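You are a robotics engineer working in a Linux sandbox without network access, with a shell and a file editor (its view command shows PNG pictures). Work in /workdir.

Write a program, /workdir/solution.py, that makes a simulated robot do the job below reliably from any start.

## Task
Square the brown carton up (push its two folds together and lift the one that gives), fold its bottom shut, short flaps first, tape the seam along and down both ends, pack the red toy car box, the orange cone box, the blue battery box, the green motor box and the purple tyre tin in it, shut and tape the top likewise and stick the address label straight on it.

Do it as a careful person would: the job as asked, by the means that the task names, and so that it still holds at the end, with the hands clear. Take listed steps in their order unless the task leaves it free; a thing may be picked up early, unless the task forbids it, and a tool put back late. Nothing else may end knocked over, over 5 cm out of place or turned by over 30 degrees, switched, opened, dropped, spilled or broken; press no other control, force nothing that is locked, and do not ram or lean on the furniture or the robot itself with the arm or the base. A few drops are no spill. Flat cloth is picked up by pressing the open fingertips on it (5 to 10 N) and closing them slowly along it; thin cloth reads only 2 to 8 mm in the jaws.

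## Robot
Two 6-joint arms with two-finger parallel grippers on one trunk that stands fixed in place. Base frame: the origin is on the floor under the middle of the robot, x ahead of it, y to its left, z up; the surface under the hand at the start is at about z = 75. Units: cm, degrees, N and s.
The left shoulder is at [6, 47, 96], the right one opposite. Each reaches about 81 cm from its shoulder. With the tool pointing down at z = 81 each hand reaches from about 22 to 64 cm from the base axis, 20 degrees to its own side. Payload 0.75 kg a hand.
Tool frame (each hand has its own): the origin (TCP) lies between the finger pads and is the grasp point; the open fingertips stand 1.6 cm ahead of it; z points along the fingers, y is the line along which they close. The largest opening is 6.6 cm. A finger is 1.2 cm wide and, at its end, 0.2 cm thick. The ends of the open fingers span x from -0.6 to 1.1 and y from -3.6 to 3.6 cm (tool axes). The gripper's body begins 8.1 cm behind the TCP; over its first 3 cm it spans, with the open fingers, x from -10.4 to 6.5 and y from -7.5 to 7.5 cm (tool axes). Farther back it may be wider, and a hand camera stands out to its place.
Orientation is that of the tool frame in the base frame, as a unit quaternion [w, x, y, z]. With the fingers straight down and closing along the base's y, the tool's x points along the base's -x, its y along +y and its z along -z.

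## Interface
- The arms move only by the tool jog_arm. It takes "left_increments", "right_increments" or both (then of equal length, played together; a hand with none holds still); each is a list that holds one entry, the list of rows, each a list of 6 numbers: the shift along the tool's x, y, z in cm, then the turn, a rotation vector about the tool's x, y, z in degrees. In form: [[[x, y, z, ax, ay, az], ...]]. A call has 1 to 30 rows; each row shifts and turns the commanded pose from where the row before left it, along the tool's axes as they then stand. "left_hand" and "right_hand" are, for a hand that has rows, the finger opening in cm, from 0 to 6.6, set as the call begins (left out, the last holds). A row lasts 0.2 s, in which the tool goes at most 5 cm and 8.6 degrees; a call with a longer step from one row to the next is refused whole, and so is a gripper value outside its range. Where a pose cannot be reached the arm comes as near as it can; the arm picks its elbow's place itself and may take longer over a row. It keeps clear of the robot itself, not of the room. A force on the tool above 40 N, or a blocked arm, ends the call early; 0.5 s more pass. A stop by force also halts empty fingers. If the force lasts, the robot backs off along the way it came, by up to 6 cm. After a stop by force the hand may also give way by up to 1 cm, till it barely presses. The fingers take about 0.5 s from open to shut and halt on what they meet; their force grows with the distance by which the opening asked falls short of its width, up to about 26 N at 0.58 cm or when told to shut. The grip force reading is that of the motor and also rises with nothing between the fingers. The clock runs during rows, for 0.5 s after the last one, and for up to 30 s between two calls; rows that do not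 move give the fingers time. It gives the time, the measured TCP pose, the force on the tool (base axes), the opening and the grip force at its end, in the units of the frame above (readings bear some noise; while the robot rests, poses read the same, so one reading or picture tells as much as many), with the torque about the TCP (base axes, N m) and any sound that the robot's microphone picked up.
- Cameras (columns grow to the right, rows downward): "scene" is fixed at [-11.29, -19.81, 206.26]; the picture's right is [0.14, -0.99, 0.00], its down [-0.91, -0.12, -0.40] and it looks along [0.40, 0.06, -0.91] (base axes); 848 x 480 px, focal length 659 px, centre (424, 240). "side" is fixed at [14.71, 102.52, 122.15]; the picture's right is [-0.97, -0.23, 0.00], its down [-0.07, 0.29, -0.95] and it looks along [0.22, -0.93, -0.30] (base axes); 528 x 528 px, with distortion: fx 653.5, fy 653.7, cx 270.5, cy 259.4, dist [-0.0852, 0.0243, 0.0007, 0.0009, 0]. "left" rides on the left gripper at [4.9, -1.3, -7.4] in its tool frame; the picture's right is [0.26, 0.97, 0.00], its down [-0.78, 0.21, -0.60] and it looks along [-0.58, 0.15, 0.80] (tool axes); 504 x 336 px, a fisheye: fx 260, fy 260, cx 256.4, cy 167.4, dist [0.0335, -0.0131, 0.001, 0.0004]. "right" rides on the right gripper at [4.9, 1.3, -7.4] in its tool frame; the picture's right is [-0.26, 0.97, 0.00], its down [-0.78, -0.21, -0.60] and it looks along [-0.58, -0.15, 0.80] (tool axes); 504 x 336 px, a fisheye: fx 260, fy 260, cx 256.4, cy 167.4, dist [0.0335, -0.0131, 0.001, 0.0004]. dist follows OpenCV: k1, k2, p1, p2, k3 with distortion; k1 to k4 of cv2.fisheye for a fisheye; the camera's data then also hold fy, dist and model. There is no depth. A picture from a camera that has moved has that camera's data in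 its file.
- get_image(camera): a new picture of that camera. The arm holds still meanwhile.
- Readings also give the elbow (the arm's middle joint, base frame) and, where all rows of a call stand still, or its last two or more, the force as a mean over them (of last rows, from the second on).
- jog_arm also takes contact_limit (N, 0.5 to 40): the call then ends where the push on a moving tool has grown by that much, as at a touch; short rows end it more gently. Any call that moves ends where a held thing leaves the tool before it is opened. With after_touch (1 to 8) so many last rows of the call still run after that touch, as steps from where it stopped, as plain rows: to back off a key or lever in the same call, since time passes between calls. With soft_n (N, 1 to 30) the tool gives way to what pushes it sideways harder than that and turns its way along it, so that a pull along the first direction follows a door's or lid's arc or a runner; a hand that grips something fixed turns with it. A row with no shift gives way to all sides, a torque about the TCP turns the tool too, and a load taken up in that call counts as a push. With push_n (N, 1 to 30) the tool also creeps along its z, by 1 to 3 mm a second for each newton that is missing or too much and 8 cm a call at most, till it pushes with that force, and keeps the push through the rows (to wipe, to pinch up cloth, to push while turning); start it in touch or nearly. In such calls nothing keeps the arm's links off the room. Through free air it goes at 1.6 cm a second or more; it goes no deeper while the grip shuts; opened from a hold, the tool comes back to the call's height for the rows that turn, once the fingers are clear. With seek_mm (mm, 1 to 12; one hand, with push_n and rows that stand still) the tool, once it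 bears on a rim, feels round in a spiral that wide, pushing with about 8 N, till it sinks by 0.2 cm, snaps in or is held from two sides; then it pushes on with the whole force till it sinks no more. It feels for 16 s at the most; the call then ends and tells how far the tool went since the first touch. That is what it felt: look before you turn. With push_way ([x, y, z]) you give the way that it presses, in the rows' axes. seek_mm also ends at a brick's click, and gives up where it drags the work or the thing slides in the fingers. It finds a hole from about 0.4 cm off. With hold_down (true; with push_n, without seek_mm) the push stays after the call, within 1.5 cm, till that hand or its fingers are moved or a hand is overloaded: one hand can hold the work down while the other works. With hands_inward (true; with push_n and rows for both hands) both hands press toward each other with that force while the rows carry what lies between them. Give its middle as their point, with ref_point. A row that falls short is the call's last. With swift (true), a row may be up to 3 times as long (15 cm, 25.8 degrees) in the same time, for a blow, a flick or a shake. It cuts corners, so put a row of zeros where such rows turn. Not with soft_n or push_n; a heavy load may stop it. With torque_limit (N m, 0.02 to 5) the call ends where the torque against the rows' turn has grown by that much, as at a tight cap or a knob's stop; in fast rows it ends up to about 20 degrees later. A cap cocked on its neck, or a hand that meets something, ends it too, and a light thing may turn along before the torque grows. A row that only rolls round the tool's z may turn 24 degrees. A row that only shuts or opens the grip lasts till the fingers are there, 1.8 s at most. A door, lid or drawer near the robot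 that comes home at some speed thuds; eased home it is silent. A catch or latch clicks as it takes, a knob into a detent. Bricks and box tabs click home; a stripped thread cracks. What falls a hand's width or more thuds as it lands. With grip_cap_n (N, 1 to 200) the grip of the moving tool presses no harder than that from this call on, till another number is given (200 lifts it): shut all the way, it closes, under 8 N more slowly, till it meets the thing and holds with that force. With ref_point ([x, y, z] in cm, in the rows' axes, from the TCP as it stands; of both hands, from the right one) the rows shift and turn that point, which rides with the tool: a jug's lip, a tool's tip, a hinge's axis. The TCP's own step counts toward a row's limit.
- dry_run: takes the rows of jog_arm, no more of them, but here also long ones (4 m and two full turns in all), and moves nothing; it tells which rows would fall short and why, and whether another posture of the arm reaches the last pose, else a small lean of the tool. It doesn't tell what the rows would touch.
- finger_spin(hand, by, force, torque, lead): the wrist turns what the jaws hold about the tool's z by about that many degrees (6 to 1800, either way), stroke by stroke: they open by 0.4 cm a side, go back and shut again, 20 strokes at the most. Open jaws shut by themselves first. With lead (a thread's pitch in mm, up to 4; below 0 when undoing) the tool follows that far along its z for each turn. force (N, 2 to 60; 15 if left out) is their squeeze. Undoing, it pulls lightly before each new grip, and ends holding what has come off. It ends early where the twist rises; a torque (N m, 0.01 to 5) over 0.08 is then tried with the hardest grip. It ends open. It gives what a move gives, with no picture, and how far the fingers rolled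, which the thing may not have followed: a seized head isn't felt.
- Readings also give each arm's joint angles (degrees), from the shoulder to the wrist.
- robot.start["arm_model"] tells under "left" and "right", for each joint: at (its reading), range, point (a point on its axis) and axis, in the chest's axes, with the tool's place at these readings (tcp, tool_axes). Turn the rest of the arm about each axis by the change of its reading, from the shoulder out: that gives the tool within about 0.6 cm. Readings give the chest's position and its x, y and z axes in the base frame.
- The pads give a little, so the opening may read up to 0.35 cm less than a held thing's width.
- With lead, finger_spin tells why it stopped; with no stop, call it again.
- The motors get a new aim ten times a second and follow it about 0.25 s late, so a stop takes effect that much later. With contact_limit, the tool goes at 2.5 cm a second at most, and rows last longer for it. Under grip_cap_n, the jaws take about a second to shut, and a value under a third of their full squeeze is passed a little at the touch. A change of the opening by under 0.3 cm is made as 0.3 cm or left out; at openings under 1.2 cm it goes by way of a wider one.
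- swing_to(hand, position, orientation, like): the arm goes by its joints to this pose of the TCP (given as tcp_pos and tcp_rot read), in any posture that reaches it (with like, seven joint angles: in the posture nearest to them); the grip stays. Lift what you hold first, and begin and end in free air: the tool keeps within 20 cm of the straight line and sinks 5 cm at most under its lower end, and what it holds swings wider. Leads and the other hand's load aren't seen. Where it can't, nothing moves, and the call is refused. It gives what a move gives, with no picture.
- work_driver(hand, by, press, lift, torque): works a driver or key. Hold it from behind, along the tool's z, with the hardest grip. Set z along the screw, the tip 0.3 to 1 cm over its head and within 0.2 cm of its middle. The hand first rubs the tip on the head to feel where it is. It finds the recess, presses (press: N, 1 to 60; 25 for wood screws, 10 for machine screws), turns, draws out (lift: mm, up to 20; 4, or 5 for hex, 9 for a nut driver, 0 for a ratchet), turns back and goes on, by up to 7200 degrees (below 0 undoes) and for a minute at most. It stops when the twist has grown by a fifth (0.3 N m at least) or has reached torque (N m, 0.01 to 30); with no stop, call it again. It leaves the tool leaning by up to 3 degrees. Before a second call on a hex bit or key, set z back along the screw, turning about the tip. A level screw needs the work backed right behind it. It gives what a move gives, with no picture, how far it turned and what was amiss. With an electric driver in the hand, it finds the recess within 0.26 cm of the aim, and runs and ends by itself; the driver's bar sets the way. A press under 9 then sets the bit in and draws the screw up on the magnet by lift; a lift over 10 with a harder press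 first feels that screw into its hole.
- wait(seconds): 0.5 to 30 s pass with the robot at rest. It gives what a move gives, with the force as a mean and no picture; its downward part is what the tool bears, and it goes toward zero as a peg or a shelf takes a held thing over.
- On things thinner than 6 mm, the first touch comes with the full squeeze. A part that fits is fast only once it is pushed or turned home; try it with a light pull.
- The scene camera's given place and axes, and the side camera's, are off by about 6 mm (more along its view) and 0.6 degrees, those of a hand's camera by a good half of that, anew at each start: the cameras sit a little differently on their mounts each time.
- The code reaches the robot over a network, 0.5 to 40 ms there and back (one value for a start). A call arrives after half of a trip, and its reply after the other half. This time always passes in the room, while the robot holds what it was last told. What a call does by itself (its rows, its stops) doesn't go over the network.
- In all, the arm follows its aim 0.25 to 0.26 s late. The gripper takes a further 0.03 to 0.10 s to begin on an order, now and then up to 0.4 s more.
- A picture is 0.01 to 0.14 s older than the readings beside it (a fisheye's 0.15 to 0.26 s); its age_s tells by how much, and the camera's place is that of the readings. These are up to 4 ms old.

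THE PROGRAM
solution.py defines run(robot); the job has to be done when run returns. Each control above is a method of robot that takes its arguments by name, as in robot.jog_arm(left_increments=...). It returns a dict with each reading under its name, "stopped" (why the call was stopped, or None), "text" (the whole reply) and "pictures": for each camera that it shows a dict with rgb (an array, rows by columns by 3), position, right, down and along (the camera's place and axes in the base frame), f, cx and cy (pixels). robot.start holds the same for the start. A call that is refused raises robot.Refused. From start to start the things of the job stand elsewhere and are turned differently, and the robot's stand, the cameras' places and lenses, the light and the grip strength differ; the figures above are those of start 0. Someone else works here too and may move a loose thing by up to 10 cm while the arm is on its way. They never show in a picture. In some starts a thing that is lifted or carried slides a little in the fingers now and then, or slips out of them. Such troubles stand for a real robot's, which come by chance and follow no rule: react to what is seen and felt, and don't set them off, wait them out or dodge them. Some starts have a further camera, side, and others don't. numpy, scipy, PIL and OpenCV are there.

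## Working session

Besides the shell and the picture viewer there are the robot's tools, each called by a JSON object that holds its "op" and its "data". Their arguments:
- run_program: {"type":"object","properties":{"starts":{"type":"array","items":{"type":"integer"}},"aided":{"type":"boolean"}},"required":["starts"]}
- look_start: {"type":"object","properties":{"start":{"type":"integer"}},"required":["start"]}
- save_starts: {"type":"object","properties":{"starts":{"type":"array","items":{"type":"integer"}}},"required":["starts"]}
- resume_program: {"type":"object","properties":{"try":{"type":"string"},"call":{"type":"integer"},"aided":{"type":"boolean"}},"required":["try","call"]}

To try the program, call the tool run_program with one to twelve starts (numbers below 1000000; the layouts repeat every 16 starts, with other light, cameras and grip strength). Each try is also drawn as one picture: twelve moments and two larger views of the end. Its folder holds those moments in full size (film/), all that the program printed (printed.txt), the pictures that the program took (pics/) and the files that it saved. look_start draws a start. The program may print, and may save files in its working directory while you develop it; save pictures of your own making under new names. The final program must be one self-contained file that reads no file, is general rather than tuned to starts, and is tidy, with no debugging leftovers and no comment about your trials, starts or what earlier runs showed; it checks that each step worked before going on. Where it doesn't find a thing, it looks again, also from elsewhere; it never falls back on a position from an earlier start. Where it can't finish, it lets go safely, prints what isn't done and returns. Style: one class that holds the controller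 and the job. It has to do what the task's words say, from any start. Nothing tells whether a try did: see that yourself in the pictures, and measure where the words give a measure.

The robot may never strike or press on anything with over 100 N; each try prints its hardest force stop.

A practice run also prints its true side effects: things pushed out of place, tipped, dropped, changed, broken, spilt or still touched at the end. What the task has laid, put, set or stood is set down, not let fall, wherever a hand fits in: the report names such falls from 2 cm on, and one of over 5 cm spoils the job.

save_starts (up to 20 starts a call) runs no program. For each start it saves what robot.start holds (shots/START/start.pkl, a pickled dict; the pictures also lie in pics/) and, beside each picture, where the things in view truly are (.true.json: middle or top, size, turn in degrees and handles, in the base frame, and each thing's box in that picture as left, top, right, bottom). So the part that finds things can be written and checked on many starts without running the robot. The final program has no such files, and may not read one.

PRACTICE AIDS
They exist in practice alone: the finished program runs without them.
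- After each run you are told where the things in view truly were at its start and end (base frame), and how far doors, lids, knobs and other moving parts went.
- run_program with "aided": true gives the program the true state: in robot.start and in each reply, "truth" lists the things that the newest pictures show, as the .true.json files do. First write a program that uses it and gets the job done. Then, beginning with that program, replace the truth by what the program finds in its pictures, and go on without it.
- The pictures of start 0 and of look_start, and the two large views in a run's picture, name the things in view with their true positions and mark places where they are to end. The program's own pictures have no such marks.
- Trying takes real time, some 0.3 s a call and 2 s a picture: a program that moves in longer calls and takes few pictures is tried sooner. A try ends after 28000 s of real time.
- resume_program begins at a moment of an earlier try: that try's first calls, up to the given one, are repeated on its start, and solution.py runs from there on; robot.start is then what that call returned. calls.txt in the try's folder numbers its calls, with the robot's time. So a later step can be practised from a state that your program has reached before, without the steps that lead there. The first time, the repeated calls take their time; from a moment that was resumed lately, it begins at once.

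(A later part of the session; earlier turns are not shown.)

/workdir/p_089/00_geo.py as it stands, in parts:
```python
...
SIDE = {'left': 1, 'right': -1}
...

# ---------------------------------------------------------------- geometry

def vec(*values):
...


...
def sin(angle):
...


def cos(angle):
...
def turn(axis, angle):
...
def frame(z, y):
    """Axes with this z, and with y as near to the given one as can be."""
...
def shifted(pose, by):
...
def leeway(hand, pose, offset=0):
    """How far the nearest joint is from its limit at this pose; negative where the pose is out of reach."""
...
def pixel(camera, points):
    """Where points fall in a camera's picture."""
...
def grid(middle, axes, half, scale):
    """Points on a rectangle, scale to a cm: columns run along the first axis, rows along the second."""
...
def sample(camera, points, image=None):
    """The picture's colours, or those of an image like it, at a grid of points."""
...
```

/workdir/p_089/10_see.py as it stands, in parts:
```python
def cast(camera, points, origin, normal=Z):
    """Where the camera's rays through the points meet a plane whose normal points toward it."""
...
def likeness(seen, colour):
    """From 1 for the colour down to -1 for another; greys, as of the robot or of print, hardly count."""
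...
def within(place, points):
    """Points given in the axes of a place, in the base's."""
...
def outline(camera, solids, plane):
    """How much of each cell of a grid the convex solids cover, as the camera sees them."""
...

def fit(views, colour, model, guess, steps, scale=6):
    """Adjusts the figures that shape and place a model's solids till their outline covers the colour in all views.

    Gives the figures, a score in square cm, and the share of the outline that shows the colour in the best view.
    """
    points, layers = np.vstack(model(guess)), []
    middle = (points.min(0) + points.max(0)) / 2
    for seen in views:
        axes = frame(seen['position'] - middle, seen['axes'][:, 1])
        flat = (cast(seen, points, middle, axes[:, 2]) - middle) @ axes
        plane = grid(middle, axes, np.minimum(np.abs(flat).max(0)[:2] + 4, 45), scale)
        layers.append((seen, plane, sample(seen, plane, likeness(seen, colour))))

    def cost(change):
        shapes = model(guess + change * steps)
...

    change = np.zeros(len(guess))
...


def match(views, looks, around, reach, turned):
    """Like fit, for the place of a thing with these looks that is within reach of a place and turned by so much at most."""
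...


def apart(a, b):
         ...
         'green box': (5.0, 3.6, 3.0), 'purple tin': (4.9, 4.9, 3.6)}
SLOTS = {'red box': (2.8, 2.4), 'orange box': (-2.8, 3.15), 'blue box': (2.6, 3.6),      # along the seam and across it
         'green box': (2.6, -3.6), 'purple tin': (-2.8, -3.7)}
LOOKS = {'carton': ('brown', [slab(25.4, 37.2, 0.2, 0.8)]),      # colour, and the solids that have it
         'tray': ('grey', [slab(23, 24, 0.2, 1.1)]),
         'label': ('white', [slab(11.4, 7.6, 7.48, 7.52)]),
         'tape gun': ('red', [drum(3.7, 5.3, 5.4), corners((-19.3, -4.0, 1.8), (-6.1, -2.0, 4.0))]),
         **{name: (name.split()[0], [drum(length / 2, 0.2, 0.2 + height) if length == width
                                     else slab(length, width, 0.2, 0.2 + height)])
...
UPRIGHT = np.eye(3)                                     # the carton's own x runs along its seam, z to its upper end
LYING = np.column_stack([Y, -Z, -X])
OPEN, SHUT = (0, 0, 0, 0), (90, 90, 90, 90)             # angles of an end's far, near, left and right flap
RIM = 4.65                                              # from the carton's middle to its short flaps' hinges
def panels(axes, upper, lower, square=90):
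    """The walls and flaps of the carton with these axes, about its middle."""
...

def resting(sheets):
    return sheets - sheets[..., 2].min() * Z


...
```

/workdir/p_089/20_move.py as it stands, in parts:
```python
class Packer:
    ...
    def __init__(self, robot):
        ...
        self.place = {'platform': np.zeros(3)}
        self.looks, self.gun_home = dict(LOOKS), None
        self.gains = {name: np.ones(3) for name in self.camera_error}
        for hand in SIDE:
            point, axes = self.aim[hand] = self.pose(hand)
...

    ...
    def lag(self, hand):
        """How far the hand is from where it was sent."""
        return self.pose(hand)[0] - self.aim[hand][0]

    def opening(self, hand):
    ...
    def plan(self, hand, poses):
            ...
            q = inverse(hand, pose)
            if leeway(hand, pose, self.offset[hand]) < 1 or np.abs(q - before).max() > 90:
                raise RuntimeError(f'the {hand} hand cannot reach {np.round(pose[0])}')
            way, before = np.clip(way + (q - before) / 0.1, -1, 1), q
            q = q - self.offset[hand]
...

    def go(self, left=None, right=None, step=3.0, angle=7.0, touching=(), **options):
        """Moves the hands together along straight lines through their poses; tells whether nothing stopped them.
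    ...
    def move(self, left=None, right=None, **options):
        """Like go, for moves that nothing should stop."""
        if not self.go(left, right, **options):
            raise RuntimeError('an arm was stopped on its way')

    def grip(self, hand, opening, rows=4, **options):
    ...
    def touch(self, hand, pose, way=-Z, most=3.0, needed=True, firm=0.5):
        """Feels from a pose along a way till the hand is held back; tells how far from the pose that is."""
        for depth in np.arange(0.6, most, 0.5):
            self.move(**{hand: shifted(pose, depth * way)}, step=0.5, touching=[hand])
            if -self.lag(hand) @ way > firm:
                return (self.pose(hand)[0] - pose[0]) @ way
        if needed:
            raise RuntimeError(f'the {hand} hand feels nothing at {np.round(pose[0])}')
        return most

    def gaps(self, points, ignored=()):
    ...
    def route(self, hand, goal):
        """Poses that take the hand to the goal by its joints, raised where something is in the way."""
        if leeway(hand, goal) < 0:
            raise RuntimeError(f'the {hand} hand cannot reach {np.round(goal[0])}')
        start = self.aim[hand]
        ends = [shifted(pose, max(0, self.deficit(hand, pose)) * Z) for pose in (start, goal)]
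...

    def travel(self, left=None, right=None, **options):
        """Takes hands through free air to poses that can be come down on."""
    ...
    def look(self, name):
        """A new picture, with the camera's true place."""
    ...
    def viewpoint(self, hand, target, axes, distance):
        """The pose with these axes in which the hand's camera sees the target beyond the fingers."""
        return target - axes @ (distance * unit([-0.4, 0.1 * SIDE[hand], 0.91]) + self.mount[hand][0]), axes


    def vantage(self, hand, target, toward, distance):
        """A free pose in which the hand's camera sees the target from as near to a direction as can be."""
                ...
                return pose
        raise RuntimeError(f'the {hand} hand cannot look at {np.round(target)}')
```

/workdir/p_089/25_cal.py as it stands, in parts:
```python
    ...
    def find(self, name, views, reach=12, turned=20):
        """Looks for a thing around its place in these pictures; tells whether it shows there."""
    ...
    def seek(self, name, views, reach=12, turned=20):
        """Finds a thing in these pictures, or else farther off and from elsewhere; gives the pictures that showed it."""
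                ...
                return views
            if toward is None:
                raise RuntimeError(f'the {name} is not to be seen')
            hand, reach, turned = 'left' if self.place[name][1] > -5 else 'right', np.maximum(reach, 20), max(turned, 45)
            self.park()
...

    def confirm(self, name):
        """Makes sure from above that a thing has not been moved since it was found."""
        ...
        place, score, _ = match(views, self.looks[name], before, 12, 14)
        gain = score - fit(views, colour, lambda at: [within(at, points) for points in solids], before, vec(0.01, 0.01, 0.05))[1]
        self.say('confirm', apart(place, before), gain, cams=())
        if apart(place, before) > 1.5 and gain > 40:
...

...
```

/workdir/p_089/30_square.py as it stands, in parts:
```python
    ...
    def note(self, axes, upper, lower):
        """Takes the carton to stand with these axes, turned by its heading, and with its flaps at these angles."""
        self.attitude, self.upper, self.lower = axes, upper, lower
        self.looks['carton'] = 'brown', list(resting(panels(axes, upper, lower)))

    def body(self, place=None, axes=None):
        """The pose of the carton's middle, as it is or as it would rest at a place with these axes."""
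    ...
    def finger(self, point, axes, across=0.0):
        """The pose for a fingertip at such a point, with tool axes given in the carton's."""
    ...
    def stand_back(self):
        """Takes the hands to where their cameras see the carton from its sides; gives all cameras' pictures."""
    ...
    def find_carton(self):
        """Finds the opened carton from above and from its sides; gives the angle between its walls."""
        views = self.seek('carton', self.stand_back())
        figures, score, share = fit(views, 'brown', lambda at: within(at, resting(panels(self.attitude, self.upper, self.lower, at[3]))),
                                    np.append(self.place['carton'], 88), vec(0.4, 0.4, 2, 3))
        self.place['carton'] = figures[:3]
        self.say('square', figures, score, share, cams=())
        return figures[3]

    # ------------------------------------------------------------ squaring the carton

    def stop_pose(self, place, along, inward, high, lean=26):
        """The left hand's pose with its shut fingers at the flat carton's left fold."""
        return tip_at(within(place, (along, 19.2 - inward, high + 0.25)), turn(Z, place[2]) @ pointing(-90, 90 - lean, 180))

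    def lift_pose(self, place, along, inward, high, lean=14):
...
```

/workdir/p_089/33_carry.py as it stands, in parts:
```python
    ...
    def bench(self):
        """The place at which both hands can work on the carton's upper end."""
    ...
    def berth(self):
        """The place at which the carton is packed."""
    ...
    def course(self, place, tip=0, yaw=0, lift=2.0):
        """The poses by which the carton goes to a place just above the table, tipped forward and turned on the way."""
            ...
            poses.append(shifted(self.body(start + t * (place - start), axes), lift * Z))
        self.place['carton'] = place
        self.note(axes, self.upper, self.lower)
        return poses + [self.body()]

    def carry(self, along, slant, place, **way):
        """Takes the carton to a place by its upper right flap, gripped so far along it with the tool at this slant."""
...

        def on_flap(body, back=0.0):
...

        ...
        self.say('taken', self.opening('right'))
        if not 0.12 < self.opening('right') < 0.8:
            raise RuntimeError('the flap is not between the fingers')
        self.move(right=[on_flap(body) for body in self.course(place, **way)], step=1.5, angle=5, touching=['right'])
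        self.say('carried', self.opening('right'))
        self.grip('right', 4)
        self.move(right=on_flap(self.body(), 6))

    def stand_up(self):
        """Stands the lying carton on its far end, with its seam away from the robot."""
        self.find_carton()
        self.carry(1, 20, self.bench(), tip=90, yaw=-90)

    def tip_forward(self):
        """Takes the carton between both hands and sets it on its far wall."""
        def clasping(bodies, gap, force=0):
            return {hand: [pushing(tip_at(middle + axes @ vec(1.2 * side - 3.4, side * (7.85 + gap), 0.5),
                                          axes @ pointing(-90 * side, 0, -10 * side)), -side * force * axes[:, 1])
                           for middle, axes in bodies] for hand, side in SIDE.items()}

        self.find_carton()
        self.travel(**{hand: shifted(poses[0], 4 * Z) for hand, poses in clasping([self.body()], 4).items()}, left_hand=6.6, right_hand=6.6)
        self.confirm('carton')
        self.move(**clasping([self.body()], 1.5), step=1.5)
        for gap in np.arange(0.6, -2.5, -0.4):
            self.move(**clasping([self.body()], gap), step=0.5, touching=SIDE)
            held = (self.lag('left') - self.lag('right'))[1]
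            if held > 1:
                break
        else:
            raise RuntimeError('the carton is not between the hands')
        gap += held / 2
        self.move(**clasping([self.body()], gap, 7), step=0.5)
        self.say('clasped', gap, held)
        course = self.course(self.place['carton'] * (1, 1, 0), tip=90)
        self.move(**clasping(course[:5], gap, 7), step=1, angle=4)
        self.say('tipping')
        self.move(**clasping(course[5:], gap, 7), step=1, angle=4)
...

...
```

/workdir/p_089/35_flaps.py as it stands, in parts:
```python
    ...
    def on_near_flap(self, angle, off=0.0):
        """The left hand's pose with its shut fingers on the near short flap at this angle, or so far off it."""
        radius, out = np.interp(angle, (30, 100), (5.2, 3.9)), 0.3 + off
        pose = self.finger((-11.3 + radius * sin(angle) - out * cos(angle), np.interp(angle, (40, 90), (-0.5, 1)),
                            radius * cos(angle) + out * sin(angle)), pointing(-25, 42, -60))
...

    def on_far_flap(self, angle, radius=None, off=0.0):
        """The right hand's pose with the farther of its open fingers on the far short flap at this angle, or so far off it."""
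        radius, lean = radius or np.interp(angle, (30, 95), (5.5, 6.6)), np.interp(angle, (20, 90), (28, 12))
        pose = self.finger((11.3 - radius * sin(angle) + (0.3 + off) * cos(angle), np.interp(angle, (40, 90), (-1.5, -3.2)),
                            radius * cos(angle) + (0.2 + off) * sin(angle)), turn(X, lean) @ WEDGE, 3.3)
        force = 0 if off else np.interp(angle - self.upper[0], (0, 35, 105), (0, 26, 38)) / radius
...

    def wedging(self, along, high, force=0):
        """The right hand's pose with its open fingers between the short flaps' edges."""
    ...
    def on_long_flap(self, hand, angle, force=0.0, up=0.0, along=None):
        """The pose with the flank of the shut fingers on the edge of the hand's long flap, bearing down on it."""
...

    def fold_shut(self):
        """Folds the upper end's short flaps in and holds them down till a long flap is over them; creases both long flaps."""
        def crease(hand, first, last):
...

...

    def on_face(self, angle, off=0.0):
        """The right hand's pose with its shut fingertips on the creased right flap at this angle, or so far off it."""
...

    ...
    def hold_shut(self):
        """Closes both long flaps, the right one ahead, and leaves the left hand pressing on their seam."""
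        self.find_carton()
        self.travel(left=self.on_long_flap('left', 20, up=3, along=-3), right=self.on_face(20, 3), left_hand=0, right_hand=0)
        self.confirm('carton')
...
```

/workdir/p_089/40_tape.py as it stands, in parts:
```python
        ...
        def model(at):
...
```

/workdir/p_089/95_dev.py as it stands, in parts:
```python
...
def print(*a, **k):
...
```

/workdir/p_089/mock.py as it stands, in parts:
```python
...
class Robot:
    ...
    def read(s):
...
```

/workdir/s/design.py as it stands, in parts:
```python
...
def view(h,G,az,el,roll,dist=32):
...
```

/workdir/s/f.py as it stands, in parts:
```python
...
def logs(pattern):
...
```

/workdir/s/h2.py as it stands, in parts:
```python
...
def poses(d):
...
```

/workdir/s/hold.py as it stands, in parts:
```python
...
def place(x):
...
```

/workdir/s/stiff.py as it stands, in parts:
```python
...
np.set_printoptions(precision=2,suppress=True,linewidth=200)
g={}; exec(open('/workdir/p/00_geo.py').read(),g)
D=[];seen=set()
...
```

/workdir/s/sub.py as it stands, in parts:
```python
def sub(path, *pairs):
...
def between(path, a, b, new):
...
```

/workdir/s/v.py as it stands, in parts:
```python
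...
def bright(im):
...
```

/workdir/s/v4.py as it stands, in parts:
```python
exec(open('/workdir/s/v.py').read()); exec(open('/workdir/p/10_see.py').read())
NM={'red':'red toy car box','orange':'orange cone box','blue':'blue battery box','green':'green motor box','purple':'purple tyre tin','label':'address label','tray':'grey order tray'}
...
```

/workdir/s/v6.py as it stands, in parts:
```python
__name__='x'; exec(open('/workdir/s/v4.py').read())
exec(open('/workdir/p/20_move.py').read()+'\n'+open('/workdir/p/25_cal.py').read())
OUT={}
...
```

View /workdir/v/a.png

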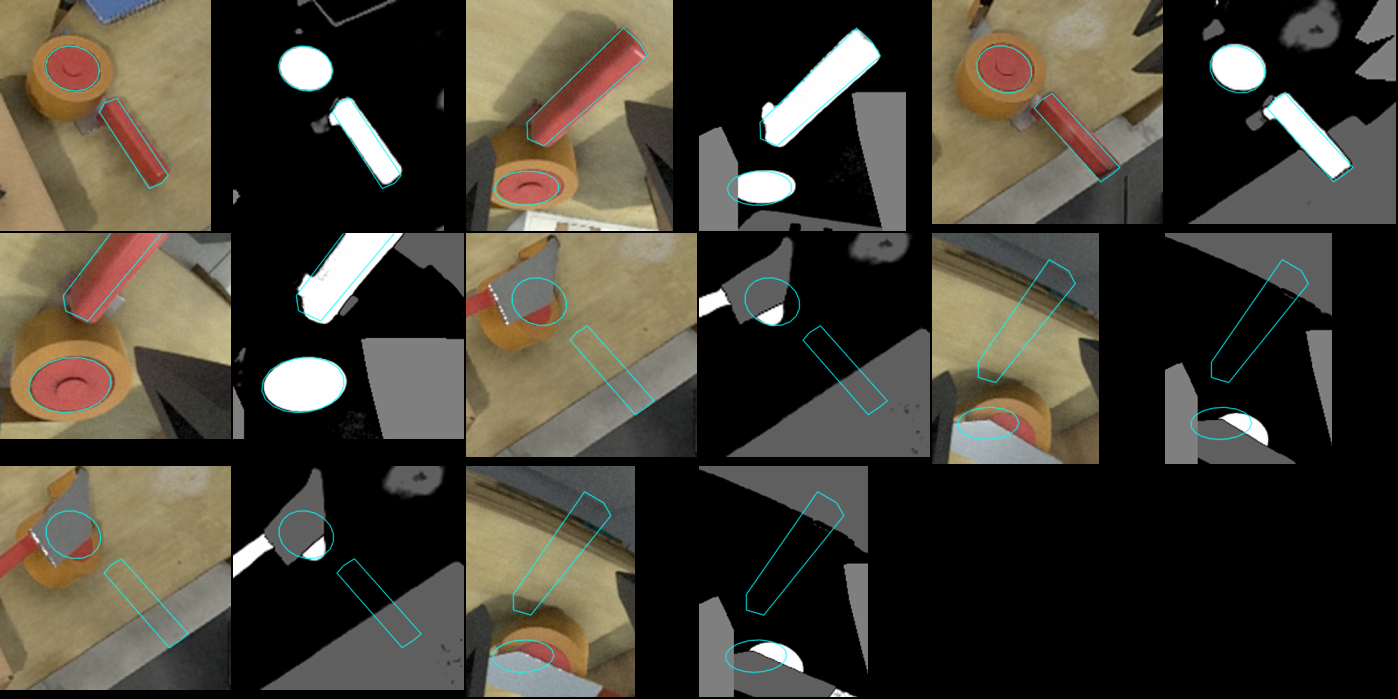

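```bash
cd /workdir; cat > s/g12.py <<'E'
exec(open('/workdir/s/f.py').read())
es=[e for r,e in logs('089_start7') if e[0]=='tape gun']; name,place,looks,views,gains,T=es[4]
print(T['red tape gun']); v=views[0]; c=pixel(v,vec(42,-28,78)).astype(int)
im=bright(v['rgb'])[max(c[1]-130,0):c[1]+130,max(c[0]-170,0):c[0]+170]; cv2.imwrite('/workdir/v/a.png',cv2.resize(im,None,fx=2,fy=2,interpolation=cv2.INTER_CUBIC)[...,::-1])
E
python s/g12.py
```

```text
{'name': 'red tape gun', 'centre': [34.0, -44.9, 77.9], 'size': [30.7, 12.5, 5.8], 'yaw': -1.0, 'tilt': 0, 'foot_top_z': [75.0, 80.8], 'handles': [[24.6, -46.5, 77.9]], 'n': 758}
```

View /workdir/v/a.png

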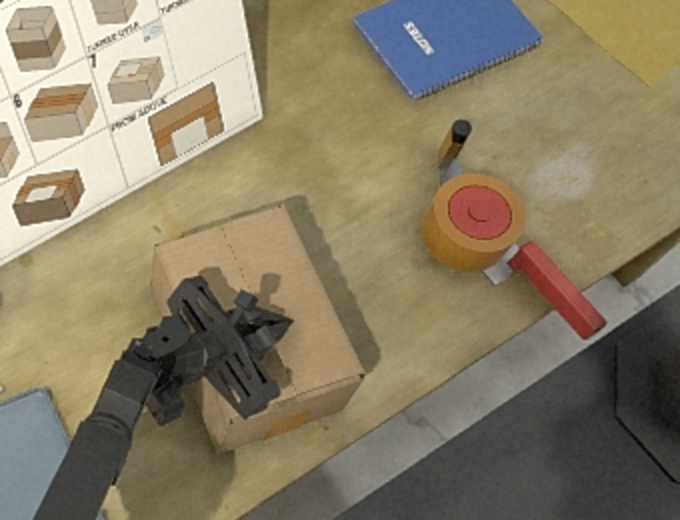

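```bash
cd /workdir; sed -i 's/es\[4\]/es[5]/' s/g12.py; python s/g12.py
```

```text
{'name': 'red tape gun', 'centre': [39.7, -30.6, 82.0], 'size': [30.7, 12.5, 5.8], 'yaw': -93.0, 'tilt': 146, 'foot_top_z': [70.7, 93.4], 'handles': [[41.7, -22.6, 86.8]], 'n': 793}
```

View /workdir/v/a.png

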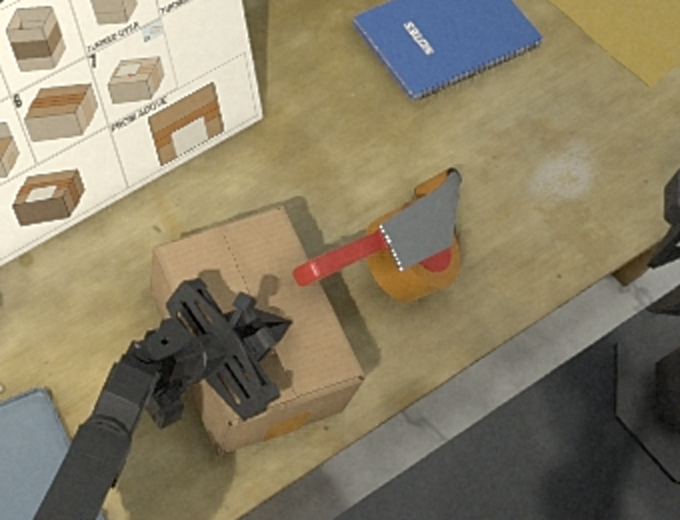

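```bash
cd /workdir; cat > /tmp/e1.py <<'E'
exec(open('s/sub.py').read())
between('10_see.py', 'def fit(views', 'def match(', '''def facing(seen, colour, solids, scale=6):
    """A grid about the solids that faces the camera, and what each cell adds to a score in square cm of the colour."""
    points = np.vstack(solids)
    middle = (points.min(0) + points.max(0)) / 2
    axes = frame(seen['position'] - middle, seen['axes'][:, 1])
    flat = (cast(seen, points, middle, axes[:, 2]) - middle) @ axes
    plane = grid(middle, axes, np.minimum(np.abs(flat).max(0)[:2] + 4, 45), scale)
    return plane, sample(seen, plane, likeness(seen, colour)) / scale ** 2


def agreement(views, colour, solids):
    """The score of the solids' outline in all views, and the share of it that shows the colour in the best view."""
    score = share = 0
    for seen in views:
        plane, weights = facing(seen, colour, solids)
        mask = outline(seen, solids, plane)
        score += np.vdot(mask, weights)
        share = max(share, np.vdot(mask, weights > 0) / (max(np.vdot(mask, weights != 0), mask.sum() / 2) + 1))
    return score, share


def fit(views, colour, model, guess, steps):
    """Adjusts the figures that shape and place a model's solids till they cover the colour; gives them and the agreement."""
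    layers = [(seen, *facing(seen, colour, model(guess))) for seen in views]

    def cost(change):
        solids = model(guess + change * steps)
        return 0.02 * change @ change - sum(np.vdot(outline(seen, solids, plane), weights) for seen, plane, weights in layers)

    change = np.zeros(len(guess))
    for size in (1, -0.5, 0.25):
        simplex = change + size * np.vstack([0 * change, np.eye(len(change))])
        change = minimize(cost, change, method='Nelder-Mead',
                          options={'initial_simplex': simplex, 'xatol': 0.03, 'fatol': 1}).x
    return guess + change * steps, *agreement(views, colour, model(guess + change * steps))


''')
sub('10_see.py',
 ('''SLOTS = {'red box': (2.8, 2.4), 'orange box': (-2.8, 3.15), 'blue box': (2.6, 3.6),      # along the seam and across it
         'green box': (2.6, -3.6), 'purple tin': (-2.8, -3.7)}''',
  '''SLOTS = {'red box': (5.7, 2.4), 'orange box': (-5.7, 3.15), 'blue box': (0, 3.6),        # along the seam and across it
         'green box': (-5.6, -3.9), 'purple tin': (0.2, -4.0)}'''),
 ('''def resting(sheets):
    return sheets - sheets[..., 2].min() * Z
''', '''def resting(solids):
    return [points - np.vstack(solids)[:, 2].min() * Z for points in solids]
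'''))
sub('00_geo.py', ('''# ---------------------------------------------------------------- geometry
''', '''def require(condition, complaint):
    if not condition:
        raise RuntimeError(complaint)


# ---------------------------------------------------------------- geometry
'''))
sub('20_move.py',
 ('''        """How far the hand is from where it was sent."""
        return self.pose(hand)[0] - self.aim[hand][0]
''', '''        """How far the point with which the hand bears on things is from where it was sent."""
        (point, axes), aim = self.pose(hand), self.aim[hand]
        return point - aim[0] + (axes - aim[1]) @ self.contact[hand]
'''),
 ('''            if leeway(hand, pose, self.offset[hand]) < 1 or np.abs(q - before).max() > 90:
                raise RuntimeError(f'the {hand} hand cannot reach {np.round(pose[0])}')
''', '''            require(leeway(hand, pose, self.offset[hand]) >= 1 and np.abs(q - before).max() <= 90,
                    f'the {hand} hand cannot reach {np.round(pose[0])}')
'''),
 ('''        if not self.go(left, right, **options):
            raise RuntimeError('an arm was stopped on its way')
''', '''        require(self.go(left, right, **options), f'an arm was stopped on its way ({self.last["stopped"]})')
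'''),
 ('''        for depth in np.arange(0.6, most, 0.5):
            self.move(**{hand: shifted(pose, depth * way)}, step=0.5, touching=[hand])
            if -self.lag(hand) @ way > firm:
                return (self.pose(hand)[0] - pose[0]) @ way
        if needed:
            raise RuntimeError(f'the {hand} hand feels nothing at {np.round(pose[0])}')
        return most
''', '''        for depth in np.arange(0.6, most, 0.4):
            self.move(**{hand: shifted(pose, depth * way)}, step=0.5, touching=[hand])
            behind, force = -self.lag(hand) @ way, -way @ self.last[hand + '_force']
            if behind > firm or behind > 0.15 and force > 20:
                return depth - behind
        require(not needed, f'the {hand} hand feels nothing at {np.round(pose[0])}')
        return most
'''),
 ('''        if leeway(hand, goal) < 0:
            raise RuntimeError(f'the {hand} hand cannot reach {np.round(goal[0])}')
''', '''        require(leeway(hand, goal) >= 0, f'the {hand} hand cannot reach {np.round(goal[0])}')
'''),
 ('''        self.looks, self.gun_home = dict(LOOKS), None
''', '''        self.looks, self.gun_home = dict(LOOKS), None
        self.attitude = self.upper = self.lower = self.former = None
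'''),
 (''' + self.mount[hand][0]), axes


''', ''' + self.mount[hand][0]), axes

'''),
 ('''cannot look at {np.round(target)}')
''', '''cannot look at {np.round(target)}')

'''))
sub('25_cal.py',
 ('''            if toward is None:
                raise RuntimeError(f'the {name} is not to be seen')
''', '''            require(toward, f'the {name} is not to be seen')
'''),
 ('''        gain = score - fit(views, colour, lambda at: [within(at, points) for points in solids], before, vec(0.01, 0.01, 0.05))[1]
''', '''        gain = score - agreement(views, colour, [within(before, points) for points in solids])[0]
'''))
sub('30_square.py',
 ("'brown', list(resting(panels(axes, upper, lower)))", "'brown', resting(panels(axes, upper, lower))"),
 ('''        """Finds the opened carton from above and from its sides; gives the angle between its walls."""
        views = self.seek('carton', self.stand_back())
''', '''        """Finds the opened carton from above and from its sides; gives the angle between its walls.

        After it has been carried, it may stand as was meant or have fallen back to how it stood before.
        """
        views = self.stand_back()
        if self.former:
            guises = (self.attitude, self.upper, self.lower), self.former
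            found = [match(views, ('brown', resting(panels(*guise))), self.place['carton'], 18, 85) for guise in guises]
            self.say('guises', *[np.append(*result[:2]) for result in found], cams=())
            best = int(found[1][1] > found[0][1])
            self.note(*guises[best])
            self.place['carton'], self.former = found[best][0], None
        views = self.seek('carton', views)
'''))
sub('33_carry.py',
 ('''        self.place['carton'] = place
        self.note(axes''', '''        self.place['carton'], self.former = place, (self.attitude, self.upper, self.lower)
        self.note(axes'''),
 ('''        if not 0.12 < self.opening('right') < 0.8:
            raise RuntimeError('the flap is not between the fingers')
''', '''        require(0.12 < self.opening('right') < 0.8, 'the flap is not between the fingers')
'''),
 ('''        self.move(right=on_flap(self.body(), 6))

    def stand_up(self):
        """Stands the lying carton on its far end, with its seam away from the robot."""
        self.find_carton()
        self.carry(1, 20, self.bench(), tip=90, yaw=-90)

    def tip_forward(self):
        """Takes the carton between both hands and sets it on its far wall."""
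''', '''        self.move(right=on_flap(self.body(), 6))
        self.find_carton()

    def upright(self):
        return self.attitude[2, 2] > 0.5

    def bring(self, place):
        """Takes the upright carton to a place, unless it is about there."""
        def there():
            return apart(self.place['carton'], place) < 4.5 and abs(self.place['carton'][2] - place[2]) < 13

        if not there():
            self.carry(0, 10, place, lift=0.2 if self.lower == SHUT else 2)
        require(there(), 'the carton has not come to its place')

    def stand_up(self):
        """Stands the lying carton on its far end, with its seam away from the robot."""
        if not self.upright():
            self.carry(1, 20, self.bench(), tip=90, yaw=-90)
        require(self.upright(), 'the carton has not stood up')

    def tip_forward(self):
        """Takes the carton between both hands and sets it on its far wall."""
'''),
 ('''        self.find_carton()
        self.travel(**{hand: shifted(poses[0], 4 * Z)''', '''        self.travel(**{hand: shifted(poses[0], 4 * Z)'''),
 ('''        else:
            raise RuntimeError('the carton is not between the hands')
''', '''        require(held > 1, 'the carton is not between the hands')
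'''),
 ('''tip=90)
        self.move(**clasping(course[:5]''', '''tip=90)
        self.move(**clasping(course[:5]'''))
between('33_carry.py', "        self.move(**clasping(course[:5]", None, '''        leaving = clasping([self.body()], gap), clasping([self.body()], 4)
        self.note(turn(Y, -90), OPEN, SHUT)
        self.move(**clasping(course, gap, 7), step=1, angle=4)
        self.say('tipped')
        self.move(**leaving[0], step=0.5, touching=SIDE)
        self.move(**leaving[1], step=1)
        self.find_carton()

    def turn_over(self):
        """Sets the carton on its far wall and then on its taped end, at the place for packing."""
        if self.upper == SHUT:
            self.tip_forward()
        if not self.upright():
            self.carry(2, -12, self.berth(), tip=90)
        require(self.upright() and self.lower == SHUT, 'the carton has not turned over')

''')

sub('35_flaps.py',
 ("np.interp(angle, (40, 90), (-0.5, 1)),", "np.interp(angle, (80, 102), (-1, 1)),"),
 ('''        radius, lean = radius or np.interp(angle, (30, 95), (5.5, 6.6)), np.interp(angle, (20, 90), (28, 12))
        pose = self.finger((11.3 - radius * sin(angle) + (0.3 + off) * cos(angle), np.interp(angle, (40, 90), (-1.5, -3.2)),
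''', '''        radius, lean = radius or np.interp(angle, (30, 95), (5.5, 6.6)), np.interp(angle, (20, 90), (28, 12))
        pose = self.finger((11.3 - radius * sin(angle) + (0.3 + off) * cos(angle), -1,
'''))
between('35_flaps.py', "    def fold_shut(self):", "    def on_face(", '''    def crease(self, hand, first, last):
        """Folds the hand's long flap on between these angles."""
        self.move(**{hand: [self.on_long_flap(hand, angle, np.interp(angle, (35, 60, 85), (8.5, 6, 5.5)))
                            for angle in range(first, last + 1, 5)]}, step=0.7)
        self.say(f'{hand} {last}')
        require(self.lag(hand)[2] < (0.5 if last < 60 else 1.5), f'the {hand} flap is jammed')

    def let_go(self, hand):
        """Lets the hand's long flap come up gently, and leaves it."""
        self.move(**{hand: [self.on_long_flap(hand, angle, np.interp(angle, (45, 80), (0, 4))) for angle in range(80, 34, -5)]
                     + [self.on_long_flap(hand, 20, up=3), shifted(self.on_long_flap(hand, 0, up=6), 4 * SIDE[hand] * Y)]}, step=1.5)

    def fold_short_flaps(self):
        """Folds both short flaps in, and leaves the right hand's open fingers holding them down."""
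        near = [self.on_near_flap(min(angle + max(angle - 50, 0) / 3, 102)) for angle in range(-15, 106, 8)]
        far = [self.on_far_flap(angle) for angle in range(-15, 90, 8)]
        self.travel(left=self.on_near_flap(-25, 3), right=shifted(self.on_far_flap(max(self.upper[0] - 30, -15)), 4.5 * Z),
                    left_hand=0, right_hand=6.6)
        self.confirm('carton')
        if self.upper[0]:       # a creased far flap cannot bear against the near one; pressed down, it pins the carton
            self.move(left=near[0], right=[self.on_far_flap(angle, 3.8) for angle in range(20, 101, 10)], step=1)
            self.say('pinned')
            self.move(left=near, step=1)
            self.say('near')
            self.move(right=[self.on_far_flap(90, 3.8, 1.5), self.on_far_flap(80, 6.2, 2), self.on_far_flap(85, 6.2)], step=1)
        else:
            self.move(left=near, right=far, step=1)
        self.say('short flaps')
        self.note(UPRIGHT, (90, 90, 0, 0), self.lower)
        self.find('carton', [self.look('scene')], 3, 10)
        self.note(UPRIGHT, (55, 55, 0, 0), self.lower)
        self.move(right=[self.wedging(1.6, -0.4, 4), self.wedging(1.0, -1.8, 4)], step=0.7)
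        self.say('far down')
        self.move(right=self.wedging(0, -3, 4), step=0.5)
        self.say('wedge')
        self.move(left=[self.on_near_flap(90, 1.5), self.on_near_flap(30, 5), self.on_near_flap(20, 9)], step=1.5)
        self.say('wedged')

    def fold_shut(self):
        """Folds the upper end's short flaps in and the left flap over them, which keeps them down; then the right flap."""
        if not self.upper[2]:
            self.bring(self.bench())
            self.fold_short_flaps()
            self.travel(left=self.on_long_flap('left', 0, up=3))
            self.move(left=self.on_long_flap('left', 0), step=1)
            self.crease('left', 0, 40)
            self.move(right=[self.wedging(0, -2), self.wedging(0, 11), shifted(self.wedging(0, 15), -7 * Y)], step=2)
            self.crease('left', 45, 85)
            self.note(UPRIGHT, (90, 90, 42, 0), self.lower)
            self.let_go('left')
            self.find_carton()
        self.travel(right=self.on_long_flap('right', 0, up=3), right_hand=0)
        self.confirm('carton')
        self.move(right=self.on_long_flap('right', 0), step=1)
        self.crease('right', 0, 85)
        self.note(UPRIGHT, AJAR, self.lower)
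        self.let_go('right')
        self.find_carton()

''')
sub('35_flaps.py', ('''pressing on their seam."""
        self.find_carton()
''', '''pressing on their seam."""
'''))
sub('10_see.py', ("OPEN, SHUT = (0, 0, 0, 0), (90, 90, 90, 90)             # angles of an end's far, near, left and right flap",
 "OPEN, AJAR, SHUT = (0, 0, 0, 0), (90, 90, 40, 40), (90, 90, 90, 90)      # of an end's far, near, left and right flap"))
E
python /tmp/e1.py; grep -h -E " (left|right) (40|85) " runs/089*/log.txt runs/087*/log.txt | sed -E 's/ C\[.*//; s/  +/ /g; s/\[ /[/g' | awk '{k=$2" "$3; s=$0; if ($2=="left") {match(s,/l\[[^]]*\]/)} else {match(s,/r\[[^]]*\]/)}; v=substr(s,RSTART+2,RLENGTH-3); n=split(v,a," "); r[k]=r[k]" "a[3]} END {for (k in r) print k, r[k]}'
```

```text
left 40  1.1 -0.5 -0.5 -0.7 -0.5 -0. 0. -0.7 0.4 -0.6 1.8 -0.3 -1. 0.1 -0.6 -0.3 -0.7 -0.4 -0.7 -0.6 -1.1
right 85  -0.6 -0.5 -0.3 -0.6 -0.5 -0.3 -0.4 -0.8 -0.4 -0.1 -0.7 -0.4 -0.5 -0.3 -0.6 -0.4 -0.5 -0.5 -0.6
left 85  6.2 -0.9 -0.6 -0.9 -1. -0.7 -0.4 -0.8 -0.4 -0.8 -0.9 -1.1 -0.8 -0.8 -0.8 -1. -0.8 -0.7 -0.7 -1.2
right 40  1.1 -0.3 0.1 0.1 -0.1 -0. -0.1 0.1 -0.6 -0. 0.4 -0.3 -0.1 0.1 0. -0. -0.1 0. 0.1 -0.3
```

```bash
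cd /workdir; grep -A2 -E " left 40 l\[[^]]* (0\.4|1\.8|0\.1)\]" runs/089*/log.txt runs/087*/log.txt | sed -E 's/ (bb|fb|lb|rb)=90//g; s/  +/ /g; s/runs.//; s/.log.txt//' | cut -c1-150; cat s/map.py | head -30
```

```text
089_start5: #702 left 40 l[-0.6 -0.5 0.4] r[-0.1 -0. -0.4] C[41.8, -4.6, 80.2] -12.0 t90 ft=34 lt=102 rt=117 
089_start5- #704 out l[-0.6 -0.6 0.2] r[ 0.2 -0. -0.1] C[41.8, -4.6, 80.2] -12.0 t90 ft=34 lt=88 lw=87 rt=82 
089_start5- #706 left 85 l[-0.5 -0.2 -0.4] r[ 0.1 -0.1 -0.1] C[42.0, -4.4, 80.2] -13.0 t90 ft=85 lt=90 lw=87 rt=89 
--
089_start6: #640 left 40 l[1.1 0.5 1.8] r[ 1.1 -0. 1.6] C[41.9, -4.8, 80.2] -16.0 t90 bt=-1 ft=2 lt=62 rt=105 rw=88 
089_start6- #642 out l[1. 0.3 1.8] r[-0.1 0.1 -0.2] C[41.9, -5.0, 80.2] -16.0 t90 bt=-1 ft=2 lt=62 lw=88 rt=62 
089_start6- STOP 644 stopped in row 15 (left hand): the force on the tool passed 
--
089_start7: #732 left 40 l[-1. -0.5 0.1] r[-0.5 -0.1 -0.4] C[41.8, -4.6, 80.2] -15.0 t90 bt=-2 ft=38 lt=103 rt=117 
089_start7- #734 out l[-1. -0.6 -0. ] r[-0.4 0.2 -0.1] C[41.8, -4.6, 80.2] -15.0 t90 bt=-2 ft=39 lt=88 lw=88 rt=83 
089_start7- #736 left 85 l[-0.7 0. -0.8] r[-0.4 0.1 -0. ] C[41.8, -4.6, 80.2] -15.0 t90 bt=-2 ft=88 lt=90 lw=88 rt=90 
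import subprocess, glob
g = globals(); exec(''.join(open(f).read() for f in sorted(glob.glob('/workdir/p/[0-8][0-9]_*.py'))), g)
np.set_printoptions(precision=1, suppress=True, linewidth=200)
def dummy(place, axes=UPRIGHT, upper=OPEN, lower=OPEN):
    d = Packer.__new__(Packer); d.place = {'carton': vec(*place)}; d.looks = dict(LOOKS); d.note(axes, upper, lower); return d
def chart(title, f, yaw=-4, xs=range(36, 52, 2), ys=range(-4, -22, -2), **k):
    print(title, 'yaw', yaw); print('    ', *[f'{y:9d}' for y in ys])
    for x in xs:
        row = []
        for y in ys:
            d = dummy((x, y, yaw), **k); v = min((leeway(h, p), n) for n, h, p in f(d)); row.append(f'{v[0]:4.0f} {v[1][:4]:4s}' if v[0] < 12 else f'{v[0]:4.0f}     ')
        print(f'{x:4d}', *row)
LOWEST, HIGHEST = LIMITS
```

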